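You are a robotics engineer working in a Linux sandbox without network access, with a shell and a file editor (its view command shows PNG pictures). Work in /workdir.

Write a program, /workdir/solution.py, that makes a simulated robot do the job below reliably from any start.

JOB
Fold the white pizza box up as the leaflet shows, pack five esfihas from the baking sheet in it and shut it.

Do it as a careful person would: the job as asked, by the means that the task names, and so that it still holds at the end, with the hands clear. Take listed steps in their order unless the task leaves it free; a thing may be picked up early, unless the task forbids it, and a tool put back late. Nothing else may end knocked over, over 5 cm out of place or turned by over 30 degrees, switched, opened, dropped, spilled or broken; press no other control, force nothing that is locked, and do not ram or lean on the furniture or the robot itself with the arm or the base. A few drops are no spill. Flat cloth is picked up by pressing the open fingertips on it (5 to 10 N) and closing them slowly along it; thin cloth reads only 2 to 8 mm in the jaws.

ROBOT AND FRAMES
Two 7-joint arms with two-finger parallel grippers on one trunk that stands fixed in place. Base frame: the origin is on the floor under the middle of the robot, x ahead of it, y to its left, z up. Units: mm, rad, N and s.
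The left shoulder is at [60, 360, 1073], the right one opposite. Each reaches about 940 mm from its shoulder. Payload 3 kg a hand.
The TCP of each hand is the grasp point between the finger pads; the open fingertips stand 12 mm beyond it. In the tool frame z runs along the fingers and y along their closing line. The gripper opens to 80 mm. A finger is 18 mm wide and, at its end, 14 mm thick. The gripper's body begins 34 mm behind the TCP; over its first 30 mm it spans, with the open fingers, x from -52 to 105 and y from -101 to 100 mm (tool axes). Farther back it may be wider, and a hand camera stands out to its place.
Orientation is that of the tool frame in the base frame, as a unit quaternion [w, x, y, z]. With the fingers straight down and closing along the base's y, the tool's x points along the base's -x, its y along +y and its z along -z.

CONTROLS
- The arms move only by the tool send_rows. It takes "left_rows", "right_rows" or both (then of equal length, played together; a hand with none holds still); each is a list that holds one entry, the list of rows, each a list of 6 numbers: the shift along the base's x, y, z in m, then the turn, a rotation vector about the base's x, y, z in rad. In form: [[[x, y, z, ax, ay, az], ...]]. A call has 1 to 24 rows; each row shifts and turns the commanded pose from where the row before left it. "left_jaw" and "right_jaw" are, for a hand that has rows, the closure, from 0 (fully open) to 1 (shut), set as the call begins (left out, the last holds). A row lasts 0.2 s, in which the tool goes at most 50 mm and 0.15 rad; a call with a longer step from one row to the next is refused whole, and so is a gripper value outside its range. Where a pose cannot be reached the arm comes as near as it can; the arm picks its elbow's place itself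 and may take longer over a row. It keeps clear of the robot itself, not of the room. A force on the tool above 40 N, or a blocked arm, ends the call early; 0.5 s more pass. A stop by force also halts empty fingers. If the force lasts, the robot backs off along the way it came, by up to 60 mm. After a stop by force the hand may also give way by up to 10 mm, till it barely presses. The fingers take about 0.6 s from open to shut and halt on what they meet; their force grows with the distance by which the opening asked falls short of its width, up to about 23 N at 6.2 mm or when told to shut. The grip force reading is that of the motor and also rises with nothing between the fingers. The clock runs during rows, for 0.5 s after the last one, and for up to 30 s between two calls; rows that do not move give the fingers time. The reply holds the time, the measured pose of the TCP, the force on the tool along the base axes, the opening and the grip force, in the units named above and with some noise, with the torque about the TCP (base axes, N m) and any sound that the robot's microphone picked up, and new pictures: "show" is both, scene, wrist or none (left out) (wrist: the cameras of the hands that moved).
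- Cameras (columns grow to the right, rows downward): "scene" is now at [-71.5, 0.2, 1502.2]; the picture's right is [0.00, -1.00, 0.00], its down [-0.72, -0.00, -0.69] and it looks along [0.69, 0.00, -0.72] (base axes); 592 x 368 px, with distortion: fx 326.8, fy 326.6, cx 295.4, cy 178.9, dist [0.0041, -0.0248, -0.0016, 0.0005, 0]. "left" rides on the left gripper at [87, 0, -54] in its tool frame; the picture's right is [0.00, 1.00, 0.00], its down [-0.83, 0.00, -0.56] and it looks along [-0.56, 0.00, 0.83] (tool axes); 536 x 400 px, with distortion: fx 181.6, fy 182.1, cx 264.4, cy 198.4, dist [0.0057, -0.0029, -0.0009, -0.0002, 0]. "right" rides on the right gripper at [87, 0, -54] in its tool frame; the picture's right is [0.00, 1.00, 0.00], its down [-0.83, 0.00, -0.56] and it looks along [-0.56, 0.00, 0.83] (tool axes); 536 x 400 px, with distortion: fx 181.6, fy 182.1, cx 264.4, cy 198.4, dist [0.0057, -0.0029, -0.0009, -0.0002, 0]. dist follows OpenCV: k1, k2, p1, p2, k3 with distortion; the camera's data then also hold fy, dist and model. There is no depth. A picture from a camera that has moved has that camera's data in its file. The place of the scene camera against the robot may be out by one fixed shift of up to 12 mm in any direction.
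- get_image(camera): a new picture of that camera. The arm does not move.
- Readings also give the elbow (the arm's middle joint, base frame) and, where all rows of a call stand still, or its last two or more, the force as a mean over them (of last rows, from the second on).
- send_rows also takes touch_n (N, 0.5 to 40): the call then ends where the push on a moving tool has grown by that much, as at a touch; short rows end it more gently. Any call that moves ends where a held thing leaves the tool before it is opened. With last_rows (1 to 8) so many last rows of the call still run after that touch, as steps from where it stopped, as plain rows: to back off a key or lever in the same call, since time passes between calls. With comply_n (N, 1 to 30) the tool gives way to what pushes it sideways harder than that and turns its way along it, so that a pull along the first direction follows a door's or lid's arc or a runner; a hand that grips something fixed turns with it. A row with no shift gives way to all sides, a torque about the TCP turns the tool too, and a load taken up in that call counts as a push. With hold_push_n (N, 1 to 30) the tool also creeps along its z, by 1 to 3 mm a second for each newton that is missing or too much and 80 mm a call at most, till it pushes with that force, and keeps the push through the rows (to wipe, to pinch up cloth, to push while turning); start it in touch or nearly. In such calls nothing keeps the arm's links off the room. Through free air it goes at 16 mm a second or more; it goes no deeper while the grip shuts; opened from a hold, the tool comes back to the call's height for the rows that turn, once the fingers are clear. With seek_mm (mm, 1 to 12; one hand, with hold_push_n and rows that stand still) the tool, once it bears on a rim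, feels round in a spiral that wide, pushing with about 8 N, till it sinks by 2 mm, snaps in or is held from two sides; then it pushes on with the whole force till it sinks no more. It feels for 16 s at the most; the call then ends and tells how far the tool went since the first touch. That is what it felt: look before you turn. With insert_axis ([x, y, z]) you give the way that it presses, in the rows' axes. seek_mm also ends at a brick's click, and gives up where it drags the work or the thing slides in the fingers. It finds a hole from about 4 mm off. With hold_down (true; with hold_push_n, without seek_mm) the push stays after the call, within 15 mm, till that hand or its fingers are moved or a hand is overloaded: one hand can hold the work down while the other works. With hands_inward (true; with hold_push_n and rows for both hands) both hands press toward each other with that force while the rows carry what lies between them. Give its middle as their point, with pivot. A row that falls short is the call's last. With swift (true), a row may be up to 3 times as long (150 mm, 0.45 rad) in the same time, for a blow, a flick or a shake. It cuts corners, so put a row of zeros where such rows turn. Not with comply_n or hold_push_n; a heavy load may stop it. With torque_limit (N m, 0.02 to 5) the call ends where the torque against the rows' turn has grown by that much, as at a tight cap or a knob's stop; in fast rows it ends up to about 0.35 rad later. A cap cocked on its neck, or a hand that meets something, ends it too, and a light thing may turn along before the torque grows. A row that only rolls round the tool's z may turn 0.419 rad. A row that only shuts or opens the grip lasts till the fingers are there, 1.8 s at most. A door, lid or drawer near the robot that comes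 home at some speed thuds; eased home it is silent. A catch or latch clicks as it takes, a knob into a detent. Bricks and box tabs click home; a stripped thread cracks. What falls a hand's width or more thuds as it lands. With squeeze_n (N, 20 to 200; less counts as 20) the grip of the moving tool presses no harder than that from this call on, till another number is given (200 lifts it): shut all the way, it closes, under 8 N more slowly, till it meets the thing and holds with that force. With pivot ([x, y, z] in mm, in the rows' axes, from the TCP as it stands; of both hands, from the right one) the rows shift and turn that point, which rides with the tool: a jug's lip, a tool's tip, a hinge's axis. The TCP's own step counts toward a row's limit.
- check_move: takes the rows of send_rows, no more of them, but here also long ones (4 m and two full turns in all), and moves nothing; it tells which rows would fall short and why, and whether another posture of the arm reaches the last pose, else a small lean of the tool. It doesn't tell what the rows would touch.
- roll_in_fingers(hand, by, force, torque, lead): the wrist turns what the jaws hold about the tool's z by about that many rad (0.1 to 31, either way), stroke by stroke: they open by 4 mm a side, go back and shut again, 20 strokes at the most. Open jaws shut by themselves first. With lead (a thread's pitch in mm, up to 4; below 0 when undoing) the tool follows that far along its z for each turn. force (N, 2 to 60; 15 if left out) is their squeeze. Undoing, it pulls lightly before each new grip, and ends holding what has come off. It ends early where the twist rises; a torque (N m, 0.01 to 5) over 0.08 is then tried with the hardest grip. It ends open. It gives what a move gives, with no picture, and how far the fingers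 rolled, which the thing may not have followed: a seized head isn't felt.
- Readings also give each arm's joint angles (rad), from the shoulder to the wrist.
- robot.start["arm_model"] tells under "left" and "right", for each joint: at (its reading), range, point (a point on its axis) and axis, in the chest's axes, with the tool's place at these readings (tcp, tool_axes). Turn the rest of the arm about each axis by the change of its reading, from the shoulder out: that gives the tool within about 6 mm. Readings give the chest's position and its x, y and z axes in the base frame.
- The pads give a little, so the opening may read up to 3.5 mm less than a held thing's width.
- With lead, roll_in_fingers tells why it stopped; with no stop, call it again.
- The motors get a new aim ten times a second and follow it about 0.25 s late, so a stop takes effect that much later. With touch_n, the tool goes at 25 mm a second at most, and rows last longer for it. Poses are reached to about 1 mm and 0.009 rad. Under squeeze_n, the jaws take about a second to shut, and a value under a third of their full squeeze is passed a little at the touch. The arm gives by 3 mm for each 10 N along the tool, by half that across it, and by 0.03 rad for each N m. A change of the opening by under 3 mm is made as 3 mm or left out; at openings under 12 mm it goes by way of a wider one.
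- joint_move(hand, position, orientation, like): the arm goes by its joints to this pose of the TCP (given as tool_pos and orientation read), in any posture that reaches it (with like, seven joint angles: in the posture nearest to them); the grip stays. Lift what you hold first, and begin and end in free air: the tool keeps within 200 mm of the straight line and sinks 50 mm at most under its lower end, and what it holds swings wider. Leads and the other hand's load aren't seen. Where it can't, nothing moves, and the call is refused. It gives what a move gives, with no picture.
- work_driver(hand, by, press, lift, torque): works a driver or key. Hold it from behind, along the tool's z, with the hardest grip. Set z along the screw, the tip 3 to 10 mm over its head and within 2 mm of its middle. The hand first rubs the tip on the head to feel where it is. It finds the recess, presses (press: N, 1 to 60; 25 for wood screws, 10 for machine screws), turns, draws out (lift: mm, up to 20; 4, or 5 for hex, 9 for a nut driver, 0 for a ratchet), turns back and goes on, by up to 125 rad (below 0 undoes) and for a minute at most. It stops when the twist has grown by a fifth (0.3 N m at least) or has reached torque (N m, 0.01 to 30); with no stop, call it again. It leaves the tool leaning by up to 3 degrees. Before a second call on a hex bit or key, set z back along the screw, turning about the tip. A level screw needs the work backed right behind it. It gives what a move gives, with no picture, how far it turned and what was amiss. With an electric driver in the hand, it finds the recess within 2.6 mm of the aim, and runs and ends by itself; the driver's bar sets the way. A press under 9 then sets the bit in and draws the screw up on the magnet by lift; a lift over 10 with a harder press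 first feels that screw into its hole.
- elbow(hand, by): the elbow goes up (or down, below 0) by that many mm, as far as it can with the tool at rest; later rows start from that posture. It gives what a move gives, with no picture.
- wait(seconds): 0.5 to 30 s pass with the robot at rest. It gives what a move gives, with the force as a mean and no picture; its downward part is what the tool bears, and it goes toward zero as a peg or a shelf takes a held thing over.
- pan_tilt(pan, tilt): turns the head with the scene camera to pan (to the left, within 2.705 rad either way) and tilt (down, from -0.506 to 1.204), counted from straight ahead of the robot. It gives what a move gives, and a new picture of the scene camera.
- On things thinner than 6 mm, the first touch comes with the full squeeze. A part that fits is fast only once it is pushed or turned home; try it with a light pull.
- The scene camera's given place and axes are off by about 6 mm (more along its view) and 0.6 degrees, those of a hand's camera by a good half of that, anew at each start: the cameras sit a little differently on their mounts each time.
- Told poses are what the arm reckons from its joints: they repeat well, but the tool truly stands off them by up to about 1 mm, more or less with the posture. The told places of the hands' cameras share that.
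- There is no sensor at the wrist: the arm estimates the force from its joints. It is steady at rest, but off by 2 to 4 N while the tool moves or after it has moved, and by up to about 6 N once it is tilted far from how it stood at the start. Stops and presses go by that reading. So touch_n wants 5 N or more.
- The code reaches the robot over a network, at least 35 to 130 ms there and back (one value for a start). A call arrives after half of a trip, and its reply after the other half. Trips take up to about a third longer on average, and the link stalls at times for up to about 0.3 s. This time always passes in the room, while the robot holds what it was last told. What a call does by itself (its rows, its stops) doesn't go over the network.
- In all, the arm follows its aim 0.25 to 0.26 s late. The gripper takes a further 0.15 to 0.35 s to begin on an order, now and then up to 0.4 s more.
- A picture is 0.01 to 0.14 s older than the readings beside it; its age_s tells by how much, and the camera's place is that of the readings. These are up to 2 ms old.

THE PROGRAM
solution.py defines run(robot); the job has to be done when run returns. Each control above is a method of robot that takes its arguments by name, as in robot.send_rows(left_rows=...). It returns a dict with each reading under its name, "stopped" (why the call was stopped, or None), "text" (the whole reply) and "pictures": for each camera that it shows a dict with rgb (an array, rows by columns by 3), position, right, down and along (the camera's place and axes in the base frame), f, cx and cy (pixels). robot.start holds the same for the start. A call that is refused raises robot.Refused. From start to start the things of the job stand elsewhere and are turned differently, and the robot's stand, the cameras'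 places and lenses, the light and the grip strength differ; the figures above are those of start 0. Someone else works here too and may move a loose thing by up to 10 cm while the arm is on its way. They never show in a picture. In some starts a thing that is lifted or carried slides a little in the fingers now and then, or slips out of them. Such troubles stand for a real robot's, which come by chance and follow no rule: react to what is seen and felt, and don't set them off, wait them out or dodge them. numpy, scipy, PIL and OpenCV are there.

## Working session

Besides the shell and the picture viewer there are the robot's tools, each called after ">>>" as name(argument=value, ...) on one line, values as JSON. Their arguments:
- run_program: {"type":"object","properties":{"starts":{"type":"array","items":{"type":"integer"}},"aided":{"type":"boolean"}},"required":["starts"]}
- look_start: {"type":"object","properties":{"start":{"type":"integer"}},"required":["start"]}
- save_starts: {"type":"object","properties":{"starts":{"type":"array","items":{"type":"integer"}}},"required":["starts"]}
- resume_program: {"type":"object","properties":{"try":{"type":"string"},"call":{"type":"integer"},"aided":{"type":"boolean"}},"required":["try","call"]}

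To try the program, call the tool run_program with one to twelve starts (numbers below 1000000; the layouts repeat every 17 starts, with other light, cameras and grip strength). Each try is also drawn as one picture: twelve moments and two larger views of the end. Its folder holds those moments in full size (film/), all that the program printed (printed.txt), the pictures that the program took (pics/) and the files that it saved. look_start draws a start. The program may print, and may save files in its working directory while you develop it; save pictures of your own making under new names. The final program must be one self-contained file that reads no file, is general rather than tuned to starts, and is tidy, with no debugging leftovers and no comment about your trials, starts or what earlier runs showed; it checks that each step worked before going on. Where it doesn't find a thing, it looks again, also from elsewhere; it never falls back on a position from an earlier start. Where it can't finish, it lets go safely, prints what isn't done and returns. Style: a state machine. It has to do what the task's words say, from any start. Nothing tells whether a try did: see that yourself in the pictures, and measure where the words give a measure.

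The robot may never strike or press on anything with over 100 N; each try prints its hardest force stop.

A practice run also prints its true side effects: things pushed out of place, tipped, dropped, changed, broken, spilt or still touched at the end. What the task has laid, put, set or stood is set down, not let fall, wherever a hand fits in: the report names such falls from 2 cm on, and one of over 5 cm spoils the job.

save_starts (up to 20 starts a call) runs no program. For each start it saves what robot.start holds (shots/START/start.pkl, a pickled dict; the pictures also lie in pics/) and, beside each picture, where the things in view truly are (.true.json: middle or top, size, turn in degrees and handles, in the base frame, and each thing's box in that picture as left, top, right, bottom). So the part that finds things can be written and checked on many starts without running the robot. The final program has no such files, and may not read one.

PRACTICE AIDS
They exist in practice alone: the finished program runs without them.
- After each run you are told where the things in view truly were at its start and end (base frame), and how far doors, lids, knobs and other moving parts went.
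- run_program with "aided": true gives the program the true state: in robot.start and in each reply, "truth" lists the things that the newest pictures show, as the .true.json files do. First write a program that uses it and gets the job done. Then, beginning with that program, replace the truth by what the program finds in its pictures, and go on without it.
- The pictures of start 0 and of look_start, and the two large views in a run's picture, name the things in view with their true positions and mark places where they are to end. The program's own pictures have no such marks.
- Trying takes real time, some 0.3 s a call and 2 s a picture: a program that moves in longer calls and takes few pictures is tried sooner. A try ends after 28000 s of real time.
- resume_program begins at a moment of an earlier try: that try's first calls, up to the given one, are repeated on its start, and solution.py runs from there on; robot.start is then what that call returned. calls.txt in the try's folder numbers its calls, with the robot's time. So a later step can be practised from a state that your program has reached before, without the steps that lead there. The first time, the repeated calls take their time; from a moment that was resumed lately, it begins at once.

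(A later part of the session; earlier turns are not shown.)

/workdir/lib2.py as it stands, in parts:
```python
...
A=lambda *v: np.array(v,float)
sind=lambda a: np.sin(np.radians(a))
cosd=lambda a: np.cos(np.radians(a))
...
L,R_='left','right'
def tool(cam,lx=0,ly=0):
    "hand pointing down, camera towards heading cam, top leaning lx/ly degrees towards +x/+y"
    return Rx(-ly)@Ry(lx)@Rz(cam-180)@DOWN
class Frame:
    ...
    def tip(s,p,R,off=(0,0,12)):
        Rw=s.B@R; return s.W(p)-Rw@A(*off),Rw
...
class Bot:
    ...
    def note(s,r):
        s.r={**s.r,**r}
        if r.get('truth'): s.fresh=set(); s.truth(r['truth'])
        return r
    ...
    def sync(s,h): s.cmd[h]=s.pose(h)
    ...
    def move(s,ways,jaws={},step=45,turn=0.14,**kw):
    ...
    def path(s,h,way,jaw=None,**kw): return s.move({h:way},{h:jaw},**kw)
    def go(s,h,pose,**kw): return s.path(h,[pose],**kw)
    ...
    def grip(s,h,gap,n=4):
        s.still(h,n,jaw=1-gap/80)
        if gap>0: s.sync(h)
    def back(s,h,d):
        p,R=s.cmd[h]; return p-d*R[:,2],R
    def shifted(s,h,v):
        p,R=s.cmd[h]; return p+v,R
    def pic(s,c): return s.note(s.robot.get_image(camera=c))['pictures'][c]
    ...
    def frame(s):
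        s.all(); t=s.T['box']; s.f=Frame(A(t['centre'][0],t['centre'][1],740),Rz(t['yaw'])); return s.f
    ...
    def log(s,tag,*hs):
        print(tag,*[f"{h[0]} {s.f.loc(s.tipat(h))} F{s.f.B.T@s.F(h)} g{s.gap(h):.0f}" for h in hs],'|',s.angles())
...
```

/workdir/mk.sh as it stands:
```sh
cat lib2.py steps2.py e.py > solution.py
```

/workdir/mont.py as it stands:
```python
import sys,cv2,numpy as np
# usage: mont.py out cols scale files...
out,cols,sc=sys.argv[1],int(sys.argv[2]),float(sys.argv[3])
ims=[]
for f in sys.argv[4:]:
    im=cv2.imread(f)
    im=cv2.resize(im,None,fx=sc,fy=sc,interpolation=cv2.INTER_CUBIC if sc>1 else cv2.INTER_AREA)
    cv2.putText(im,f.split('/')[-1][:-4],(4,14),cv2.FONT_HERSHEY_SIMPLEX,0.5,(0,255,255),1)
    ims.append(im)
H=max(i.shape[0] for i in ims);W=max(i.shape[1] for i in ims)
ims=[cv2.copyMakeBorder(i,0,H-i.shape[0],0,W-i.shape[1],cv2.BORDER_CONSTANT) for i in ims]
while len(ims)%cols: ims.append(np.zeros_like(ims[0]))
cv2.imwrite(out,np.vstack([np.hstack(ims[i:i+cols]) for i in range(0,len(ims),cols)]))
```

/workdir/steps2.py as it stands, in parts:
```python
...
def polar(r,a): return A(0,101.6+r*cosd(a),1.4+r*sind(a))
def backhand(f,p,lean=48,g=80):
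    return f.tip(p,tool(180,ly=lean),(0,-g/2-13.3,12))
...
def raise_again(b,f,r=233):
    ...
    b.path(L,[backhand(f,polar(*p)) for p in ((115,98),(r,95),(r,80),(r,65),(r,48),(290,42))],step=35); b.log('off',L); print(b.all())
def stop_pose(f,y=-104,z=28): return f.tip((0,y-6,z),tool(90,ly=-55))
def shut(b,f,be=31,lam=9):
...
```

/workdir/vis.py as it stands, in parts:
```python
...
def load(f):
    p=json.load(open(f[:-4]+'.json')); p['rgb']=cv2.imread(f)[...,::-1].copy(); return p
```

>>> resume_program(try="062_start13", call=229, aided=true)

```text
start 13: the program ran to its end; ended at 338 s after 14 calls; force stops 0; side effects: esfiha box lid is still touched; picture: runs/063_start13/film.png
truly, at the start (base frame, mm): white pizza box middle [590.0, 247.0, 741.0], turned -6.0 degrees; esfiha middle [684.0, -195.0, 753.0], turned 75.0 degrees; white pizza box inside top [590.0, 249.0, 743.0], turned -6.0 degrees; esfiha middle [604.0, -242.0, 753.0], turned 5.0 degrees; esfiha middle [589.0, -78.0, 753.0], turned -75.0 degrees; esfiha middle [596.0, -160.0, 753.0], turned 145.0 degrees; esfiha middle [676.0, -110.0, 753.0], turned -145.0 degrees; white pizza box back wall middle [603.0, 369.0, 741.0], turned to -0.0 degrees (shut 90.0, open 0.0); white pizza box left side middle [473.0, 260.0, 741.0], turned to 0.0 degrees (shut 90.0, open 0.0); baking sheet middle [638.0, -156.0, 745.0], turned 5.0 degrees; white pizza box right side middle [706.0, 234.0, 741.0], turned to 0.0 degrees (shut 90.0, open 0.0); white pizza box left back ear middle [487.0, 381.0, 741.0], turned to 0.0 degrees (shut 90.0, open 0.0); white pizza box front wall middle [576.0, 126.0, 741.0], turned to -0.0 degrees (shut 90.0, open 0.0); white pizza box right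 back ear middle [719.0, 355.0, 741.0], turned to 0.0 degrees (shut 90.0, open 0.0); white pizza box wall top middle [573.0, 102.0, 741.0], turned to 0.0 degrees (shut 90.0, open 0.0); white pizza box left front ear middle [460.0, 137.0, 741.0], turned to 0.0 degrees (shut 90.0, open 0.0)
truly, at the end (base frame, mm): white pizza box middle [559.0, 210.0, 741.0], turned -1.0 degrees; esfiha middle [684.0, -195.0, 753.0], turned 75.0 degrees; white pizza box inside top [559.0, 211.0, 743.0], turned -1.0 degrees; esfiha middle [604.0, -242.0, 753.0], turned 5.0 degrees; esfiha middle [596.0, -160.0, 753.0], turned 145.0 degrees; white pizza box lid flap middle [559.0, 194.0, 919.0], turned to 91.9 degrees (shut 90.0, open 0.0); white pizza box wall top middle [558.0, 111.0, 783.0], turned to 81.0 degrees (shut 90.0, open 0.0); white pizza box front wall middle [558.0, 108.0, 762.0], turned to 89.3 degrees (shut 90.0, open 0.0); white pizza box inner wall middle [558.0, 115.0, 763.0], turned to 97.9 degrees (shut 90.0, open 0.0); white pizza box lid middle [559.0, 267.0, 854.0], turned to 61.9 degrees (shut 90.0, open 0.0); white pizza box right lid wing middle [651.0, 252.0, 847.0], turned to 91.2 degrees (shut 90.0, open 0.0); white pizza box left lid wing middle [468.0, 253.0, 847.0], turned to 91.7 degrees (shut 90.0, open 0.0); white pizza box right side middle [656.0, 209.0, 762.0], turned to 88.7 degrees (shut 90.0, open 0.0); white pizza box left side middle [462.0, 211.0, 762.0], turned to 89.1 degrees (shut 90.0, open 0.0); white pizza box back wall middle [560.0, 319.0, 761.0], turned to 67.0 degrees (shut 90.0, open 0.0); white pizza box right back ear middle [633.0, 308.0, 762.0], turned to 87.4 degrees (shut 90.0, open 0.0)
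truly, parts that move: white pizza box back wall turns from 90 (shut) to 0 (open) degrees: -0 at the start, -0 to 90.6 on the way, 67 at the end; white pizza box left side turns from 90 (shut) to 0 (open) degrees: 0 at the start, 0 to 89.1 on the way, 89.1 at the end; white pizza box right side turns from 90 (shut) to 0 (open) degrees: 0 at the start, 0 to 89 on the way, 88.7 at the end; white pizza box left back ear turns from 90 (shut) to 0 (open) degrees: 0 at the start, 0 to 0 on the way, 0 at the end; white pizza box front wall turns from 90 (shut) to 0 (open) degrees: -0 at the start, -0 to 89.5 on the way, 89.3 at the end; white pizza box right back ear turns from 90 (shut) to 0 (open) degrees: 0 at the start, 0 to 87.4 on the way, 87.4 at the end; white pizza box wall top turns from 90 (shut) to 0 (open) degrees: 0 at the start, 0 to 81.3 on the way, 81 at the end; white pizza box left front ear turns from 90 (shut) to 0 (open) degrees: 0 at the start, 0 to 89.5 on the way, 89.5 at the end
22 l [  0.5 -51.4 106.4] F[0.6 1.8 0.9] g80 | LID=68 FW=89 WT=81 IW=98 LFE=90 FL=92 RW=91 LW=92 RS=88 box 559 201 741 y-1 t0
   [90.6, 67.7, 91.9]
14 l [ -0.1 -43.5  80.7] F[ 1.1 -0.4  0.5] g80 | LID=76 box 559 206 741 y-1 t0
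   [90.6, 76.1, 91.9]
10 l [ -0.6 -36.5  67.6] F[-0.2 -0.   0.9] g80 | LID=81 box 558 211 741 y0 t0
   [90.6, 81.4, 93.1]
6 l [  0.4 -30.6  57.6] F[-1.  -0.   0.7] g80 | LID=85 box 558 218 741 y0 t0
   [90.6, 85.0, 92.9]
2 l [  0.1 -31.5  48.2] F[-1.   0.9  1.4] g80 | LID=88 box 558 218 741 y0 t0
   [90.6, 88.5, 91.9]
0 l [  0.3 -38.6  43.8] F[0.3 1.3 1. ] g80 | box 558 212 741 y0 t0
   [90.6, 89.7, 91.9]
-1.5 l [  0.6 -38.7  40.2] F[-0.1  0.5  1.4] g80 | LID=91 box 558 211 741 y0 t0
   [90.6, 90.9, 91.9]
eased l [  0.1 -39.2  65.1] F[-0.1 -0.3 -0.8] g80 | LID=84 box 559 210 741 y0 t0
LID=84 FW=89 WT=81 IW=98 LFE=90 FL=92 RW=91 LW=92 RS=89 box 559 210 741 y0 t0
off l [ -1.2  20.7 184.4] F[ 0.  -0.4 -0.5] g80 | LID=62 box 559 210 741 y-1 t0
LID=62 FW=89 WT=81 IW=98 LFE=90 FL=92 RW=91 LW=92 RS=89 box 559 210 741 y-1 t0
```

```bash
cd /workdir
python3 - <<'E'
s=open('/workdir/steps2.py').read()
s=s[:s.index('def stop_pose(')]
s+='''def horn(f,y,z,lean=20):
    "the foremost corner of the fingertips at y, their lowest point at z"
    return f.tip((0,y-6*cosd(lean)-3+3*sind(lean),z+6*sind(lean)+3-3*cosd(lean)),tool(270,ly=-lean))
def corner(f,la,y=104,z=28): return f.tip((0,y,z),tool(180,ly=la),(0,40,12))
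def ang(b): print('  ',[b.T[k]['now'] if k in b.fresh else None for k in ('back wall','lid','lid flap','left lid wing','right lid wing')])
def shut(b,f,r=207):
    h=R_; b.go(h,b.shifted(h,Z*10)); b.grip(h,40); b.sync(h)
    b.path(h,[f.tip((-57,-105,70),tool(180)),f.tip((-20,-150,70),tool(230,ly=-10)),horn(f,-130,40)],jaw=0.1); b.sync(h)
    b.go(h,horn(f,-104,26),step=15); b.log('stop',h)
    b.path(L,[backhand(f,polar(290,36)),backhand(f,polar(270,27))],jaw=0); b.sync(L)
    b.path(L,[backhand(f,polar(*p)) for p in ((r,27),(r,50),(r,65),(r,80),(r,93),(170,93),(115,94),(112,102),(110,108))],step=30); b.log('up',L,R_); ang(b)
    b.path(L,[corner(f,50),corner(f,41)],step=10); b.log('32',L,R_); ang(b)
    b.go(h,horn(f,-140,47,15)); b.go(L,corner(f,23.5),turn=0.07); b.log('13',L,R_); ang(b); b.pic(h)
    for y in (-102,-94,-86): b.go(h,horn(f,y,47,15),step=8); b.log('push',L,R_); ang(b)
    b.pic(h)
    for la,y in ((19,-86),(14,-89)):
        b.move({L:[corner(f,la)],h:[horn(f,y,47,15)]},turn=0.04); b.log('down',L,R_); ang(b)
    b.go(h,horn(f,-125,49,15),step=10); b.log('out',L,R_); ang(b)
    b.go(L,corner(f,8),turn=0.04); b.log('shut',L,R_); ang(b)
    b.go(L,b.shifted(L,f.B@A(0,10,10)),step=5); ang(b); b.go(L,b.shifted(L,f.B@A(0,60,130))); b.log('off',L); b.pic('scene'); ang(b)
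    for i in range(3): b.note(b.robot.wait(seconds=5)); ang(b)
    b.pic(h)
'''
open('/workdir/steps2.py','w').write(s)
E
cat > e.py <<'E'
def run(robot):
    b=Bot(robot); f=b.frame()
    raise_again(b,f); b.pic('scene'); f=b.frame()
    shut(b,f)
E
./mk.sh; sed -n '183,196p' runs/061_start13/calls.txt | tr '\n' ';'
```

```text
183 271.8 s send_rows;184 273.4 s send_rows;185 273.4 s get_image;186 273.5 s check_move;187 273.5 s check_move;188 276.5 s send_rows;189 278.2 s send_rows;190 279.2 s send_rows;191 280.1 s send_rows;192 281.4 s send_rows;193 282.6 s send_rows;194 283.9 s send_rows;195 285.1 s send_rows;196 286.4 s send_rows;
```

>>> resume_program(try="061_start13", call=187, aided=true)

```text
start 13: the program ran to its end; ended at 337 s after 40 calls; force stops 0; side effects: none; picture: runs/064_start13/film.png
truly, at the start (base frame, mm): white pizza box middle [590.0, 247.0, 741.0], turned -6.0 degrees; esfiha middle [684.0, -195.0, 753.0], turned 75.0 degrees; white pizza box inside top [590.0, 249.0, 743.0], turned -6.0 degrees; esfiha middle [604.0, -242.0, 753.0], turned 5.0 degrees; esfiha middle [589.0, -78.0, 753.0], turned -75.0 degrees; esfiha middle [596.0, -160.0, 753.0], turned 145.0 degrees; esfiha middle [676.0, -110.0, 753.0], turned -145.0 degrees; white pizza box back wall middle [603.0, 369.0, 741.0], turned to -0.0 degrees (shut 90.0, open 0.0); white pizza box left side middle [473.0, 260.0, 741.0], turned to 0.0 degrees (shut 90.0, open 0.0); baking sheet middle [638.0, -156.0, 745.0], turned 5.0 degrees; white pizza box right side middle [706.0, 234.0, 741.0], turned to 0.0 degrees (shut 90.0, open 0.0); white pizza box left back ear middle [487.0, 381.0, 741.0], turned to 0.0 degrees (shut 90.0, open 0.0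); white pizza box front wall middle [576.0, 126.0, 741.0], turned to -0.0 degrees (shut 90.0, open 0.0); white pizza box right back ear middle [719.0, 355.0, 741.0], turned to 0.0 degrees (shut 90.0, open 0.0); white pizza box wall top middle [573.0, 102.0, 741.0], turned to 0.0 degrees (shut 90.0, open 0.0); white pizza box left front ear middle [460.0, 137.0, 741.0], turned to 0.0 degrees (shut 90.0, open 0.0)
truly, at the end (base frame, mm): white pizza box middle [560.0, 194.0, 741.0], turned -1.0 degrees; esfiha middle [684.0, -195.0, 753.0], turned 75.0 degrees; white pizza box inside top [560.0, 196.0, 743.0], turned -1.0 degrees; esfiha middle [604.0, -242.0, 753.0], turned 5.0 degrees; esfiha middle [589.0, -78.0, 753.0], turned -75.0 degrees; esfiha middle [596.0, -160.0, 753.0], turned 145.0 degrees; esfiha middle [676.0, -110.0, 753.0], turned -145.0 degrees; white pizza box wall top middle [558.0, 96.0, 783.0], turned to 80.6 degrees (shut 90.0, open 0.0); white pizza box front wall middle [558.0, 92.0, 762.0], turned to 89.4 degrees (shut 90.0, open 0.0); white pizza box inner wall middle [558.0, 99.0, 764.0], turned to 98.2 degrees (shut 90.0, open 0.0); white pizza box lid flap middle [558.0, 103.0, 760.0], turned to 88.8 degrees (shut 90.0, open 0.0); white pizza box lid middle [560.0, 199.0, 779.0], turned to 91.6 degrees (shut 90.0, open 0.0); white pizza box right lid wing middle [651.0, 195.0, 763.0], turned to 91.2 degrees (shut 90.0, open 0.0); white pizza box left lid wing middle [468.0, 198.0, 763.0], turned to 91.8 degrees (shut 90.0, open 0.0); white pizza box right side middle [656.0, 193.0, 762.0], turned to 89.1 degrees (shut 90.0, open 0.0); white pizza box left side middle [463.0, 196.0, 762.0], turned to 89.2 degrees (shut 90.0, open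 0.0)
truly, parts that move: white pizza box back wall turns from 90 (shut) to 0 (open) degrees: -0 at the start, -0.2 to 90.6 on the way, 90.4 at the end; white pizza box left side turns from 90 (shut) to 0 (open) degrees: 0 at the start, 0 to 89.2 on the way, 89.2 at the end; white pizza box right side turns from 90 (shut) to 0 (open) degrees: 0 at the start, 0 to 89.1 on the way, 89.1 at the end; white pizza box left back ear turns from 90 (shut) to 0 (open) degrees: 0 at the start, 0 to 90.2 on the way, 89.8 at the end; white pizza box front wall turns from 90 (shut) to 0 (open) degrees: -0 at the start, -0 to 89.6 on the way, 89.4 at the end; white pizza box right back ear turns from 90 (shut) to 0 (open) degrees: 0 at the start, 0 to 90.1 on the way, 89.8 at the end; white pizza box wall top turns from 90 (shut) to 0 (open) degrees: 0 at the start, 0 to 81.3 on the way, 80.6 at the end; white pizza box left front ear turns from 90 (shut) to 0 (open) degrees: 0 at the start, 0 to 89.5 on the way, 89.5 at the end
  0.9] g9 | RS=88 RW=91 box 560 191 786 y-1 t25
at l [ -0.1 332.1  95.9] F[ 0.6  0.5 -0.8] g80 | box 560 190 786 y-1 t25
hold r [-56.3 -98.1  13.2] F[-1.4 -3.5 18.8] g9 | LID=11 box 561 201 741 y-1 t0
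up l [ -0.6 103.1  66.1] F[1.2 2.4 0.4] g80 r [-56.1 -97.6  13.1] F[-2.1 -3.6 20.7] g9 | LID=29 LBE=90 BW=91 RBE=90 box 561 202 741 y-1 t0
LFE=90 IW=99 FW=90 WT=81 LID=29 LS=88 LBE=90 BW=91 RW=91 RBE=90 box 561 202 741 y-1 t0
off l [ -0.3 352.1 155.7] F[-0.5 -0.3 -1. ] g80 | LID=8 box 561 202 741 y-1 t0
LFE=90 IW=99 FW=90 WT=81 LW=92 LID=8 LS=88 FL=59 RS=88 RW=91 box 561 202 741 y-1 t0
stop r [   0.  -111.9   27.7] F[-0.1  1.2  1.7] g72 | box 560 203 741 y-1 t0
up l [ -0.9 103.8  66.6] F[0.1 2.4 0.1] g80 r [  -0.3 -111.4   27.7] F[1.7 0.3 2.9] g72 | LID=28 box 559 203 741 y-1 t0
   [90.6, 28.3, None, 91.8, 91.2]
32 l [-0.8 74.1 55. ] F[-0.1  1.4  0.8] g80 r [  -0.2 -111.4   27.7] F[0.6 0.4 2.8] g72 | LID=57 box 560 203 741 y-1 t0
   [90.6, 56.7, 58.5, None, 91.2]
13 l [-0.4 68.1 43.9] F[-0.6  1.1  1.1] g80 r [  -0.4 -147.4   48.3] F[0.4 1.3 2.4] g72 | LID=76 box 559 196 741 y-1 t0
   [90.6, 75.5, 58.5, None, 91.2]
push l [ 0.1 68.9 45.5] F[-1.   2.4  4.9] g80 r [  -0.3 -111.    47.5] F[ 1.3 -3.2  1. ] g72 | FL=78 box 559 196 741 y-1 t0
   [89.8, 74.5, 77.8, 91.8, 91.2]
push l [ 0.3 69.2 46.2] F[-1.4  2.7  6.9] g80 r [  -0.3 -101.9   47. ] F[ 1.1 -3.4  0.2] g72 | LID=74 FL=94 box 560 196 741 y-1 t0
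   [89.9, 73.6, 93.9, 91.8, 91.2]
push l [ 0.5 69.5 46.6] F[-1.3  2.9  7.8] g80 r [  0.1 -94.7  47.5] F[-0.5 -4.   1.1] g72 | FL=107 box 560 196 741 y-1 t0
   [89.8, 73.2, 106.6, 91.8, 91.2]
down l [ 0.6 69.  45.2] F[-2.3  5.3 11.4] g80 r [  0.1 -94.6  47.4] F[ 0.4 -3.   0. ] g72 | LID=76 FL=115 box 560 196 741 y-1 t0
   [90.6, 76.2, 115.2, 91.8, 91.2]
down l [ 1.2 68.5 44.4] F[-3.8  6.9 17.2] g79 r [  0.1 -99.2  46.6] F[ 1.3 -6.8 -1.4] g72 | LID=80 FL=113 box 560 196 741 y-1 t0
   [90.6, 79.8, 112.9, 91.8, 91.2]
out l [ 0.1 66.  38.7] F[-0.3  2.2  4.7] g80 r [  -0.2 -131.6   50.2] F[0.4 0.1 1. ] g72 | LID=86 FL=93 box 560 195 741 y-1 t0
   [90.5, 85.8, 93.1, 91.8, 91.2]
shut l [ 0.3 64.8 35.7] F[0.4 1.7 4.4] g80 r [  -0.3 -132.6   50.2] F[1.3 0.6 0.7] g72 | LID=91 FL=89 box 560 193 741 y-1 t0
   [90.6, 91.4, 89.1, 91.8, 91.2]
   [90.4, 91.6, 88.8, 91.8, 91.2]
off l [ -0.6 134.3 172.6] F[ 0.3 -0.7 -1.5] g80 | box 560 194 741 y-1 t0
   [None, 91.6, 88.8, 91.8, 91.2]
   [None, 91.6, 88.8, 91.8, 91.2]
   [None, 91.6, 88.8, 91.8, 91.2]
   [None, 91.6, 88.8, 91.8, 91.2]
```

View /workdir/runs/064_start13/film.png

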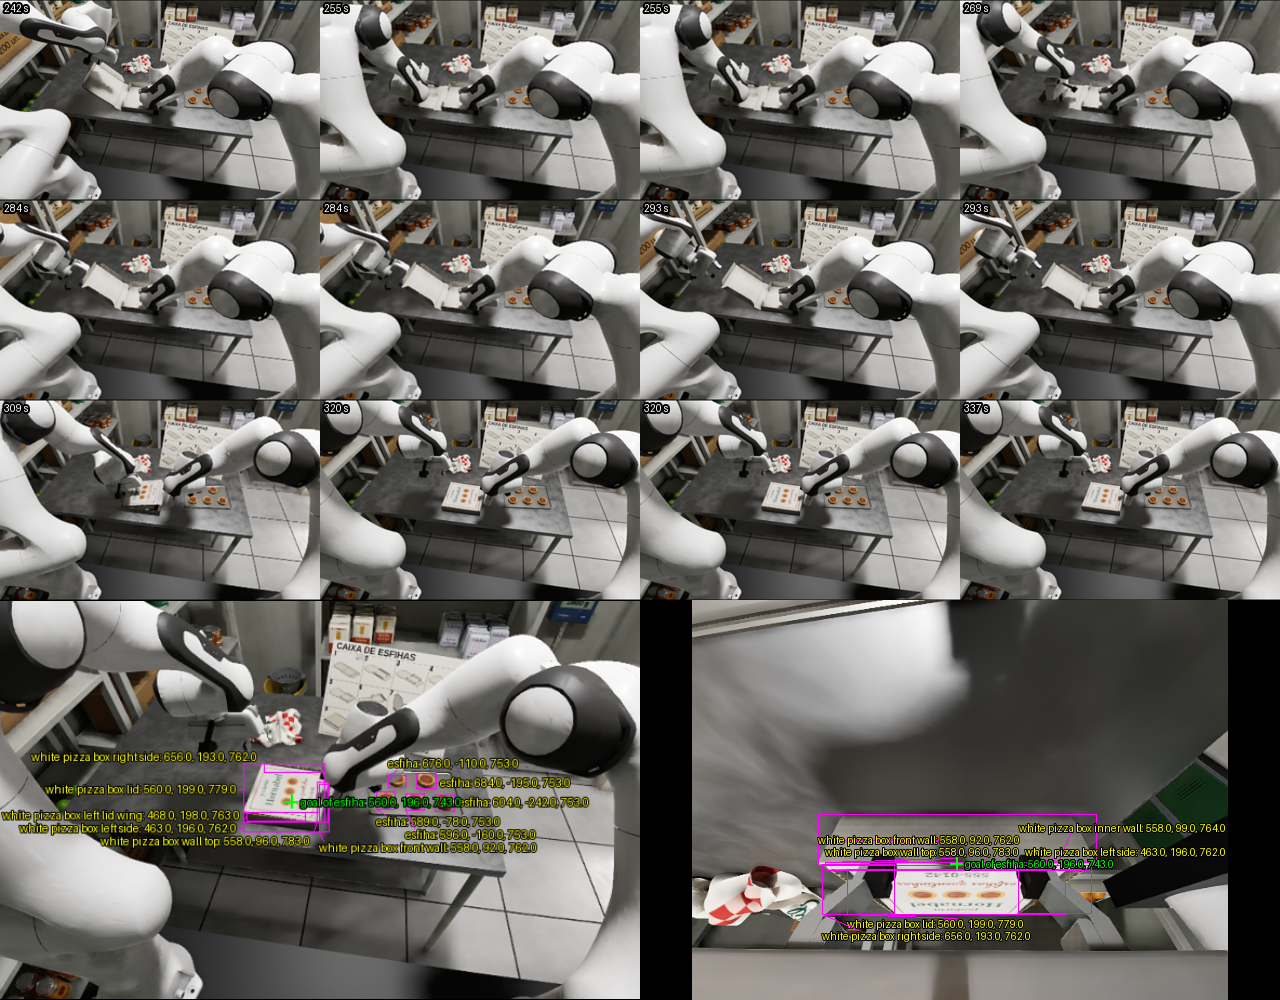

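```bash
cd /workdir
cp steps2.py steps2_064.py
```

```text
(no output)
```

```bash
cd /workdir; cat > tmp/t.py <<'E'
import pickle,json,glob,numpy as np
for n in range(17):
    T={}
    for f in glob.glob(f'shots/{n}/pics/*.true.json'):
        d=json.load(open(f)); d=d if isinstance(d,list) else d.get('things',d)
        for t in d: T.setdefault(t['name'],[]).append(t)
    b=T['white pizza box'][0]; s=T['baking sheet'][0]
    es=sorted({tuple(t['centre'][:2]) for t in T['esfiha']})
    print(n,b['centre'],b['yaw'],'|',s['centre'],s['yaw'],'|',len(es),[tuple(int(v) for v in e) for e in es])
print(T['esfiha'][0]); print(b); print(T['baking sheet'][0])
E
python3 tmp/t.py; python3 mont.py tmp/m.png 3 0.75 shots/{1,3,7}/pics/000_scene.png shots/{1,3,7}/pics/000_left.png  shots/{1,3,7}/pics/000_right.png
```

```text
0 [637.0, 195.0, 741.0] -17.0 | [661.0, -145.0, 745.0] 135.0 | 5 [(601, -145), (632, -233), (662, -85), (691, -175), (749, -117)]
1 [642.0, 258.0, 745.0] -32.0 | [584.0, -151.0, 745.0] -135.0 | 5 [(524, -150), (556, -63), (584, -211), (614, -122), (672, -180)]
2 [666.0, 277.0, 741.0] -21.0 | [661.0, -194.0, 745.0] 128.0 | 5 [(601, -187), (621, -278), (669, -135), (686, -228), (751, -178)]
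3 [639.0, 300.0, 742.0] -15.0 | [605.0, -23.0, 745.0] 107.0 | 5 [(539, -87), (552, 5), (617, -63), (634, 30), (696, -39)]
4 [574.0, 327.0, 742.0] -32.0 | [598.0, -107.0, 745.0] -82.0 | 5 [(511, -76), (561, -154), (592, -65), (646, -143), (674, -55)]
5 [672.0, 242.0, 741.0] -11.0 | [638.0, -118.0, 745.0] 139.0 | 5 [(578, -123), (615, -208), (634, -58), (669, -146), (723, -84)]
6 [612.0, 224.0, 741.0] -18.0 | [618.0, -240.0, 745.0] -77.0 | 5 [(529, -217), (585, -291), (609, -199), (669, -272), (689, -181)]Traceback (most recent call last):
  File "/workdir/tmp/t.py", line 7, in <module>
    b=T['white pizza box'][0]; s=T['baking sheet'][0]
                                 ~^^^^^^^^^^^^^^^^
KeyError: 'baking sheet'
```

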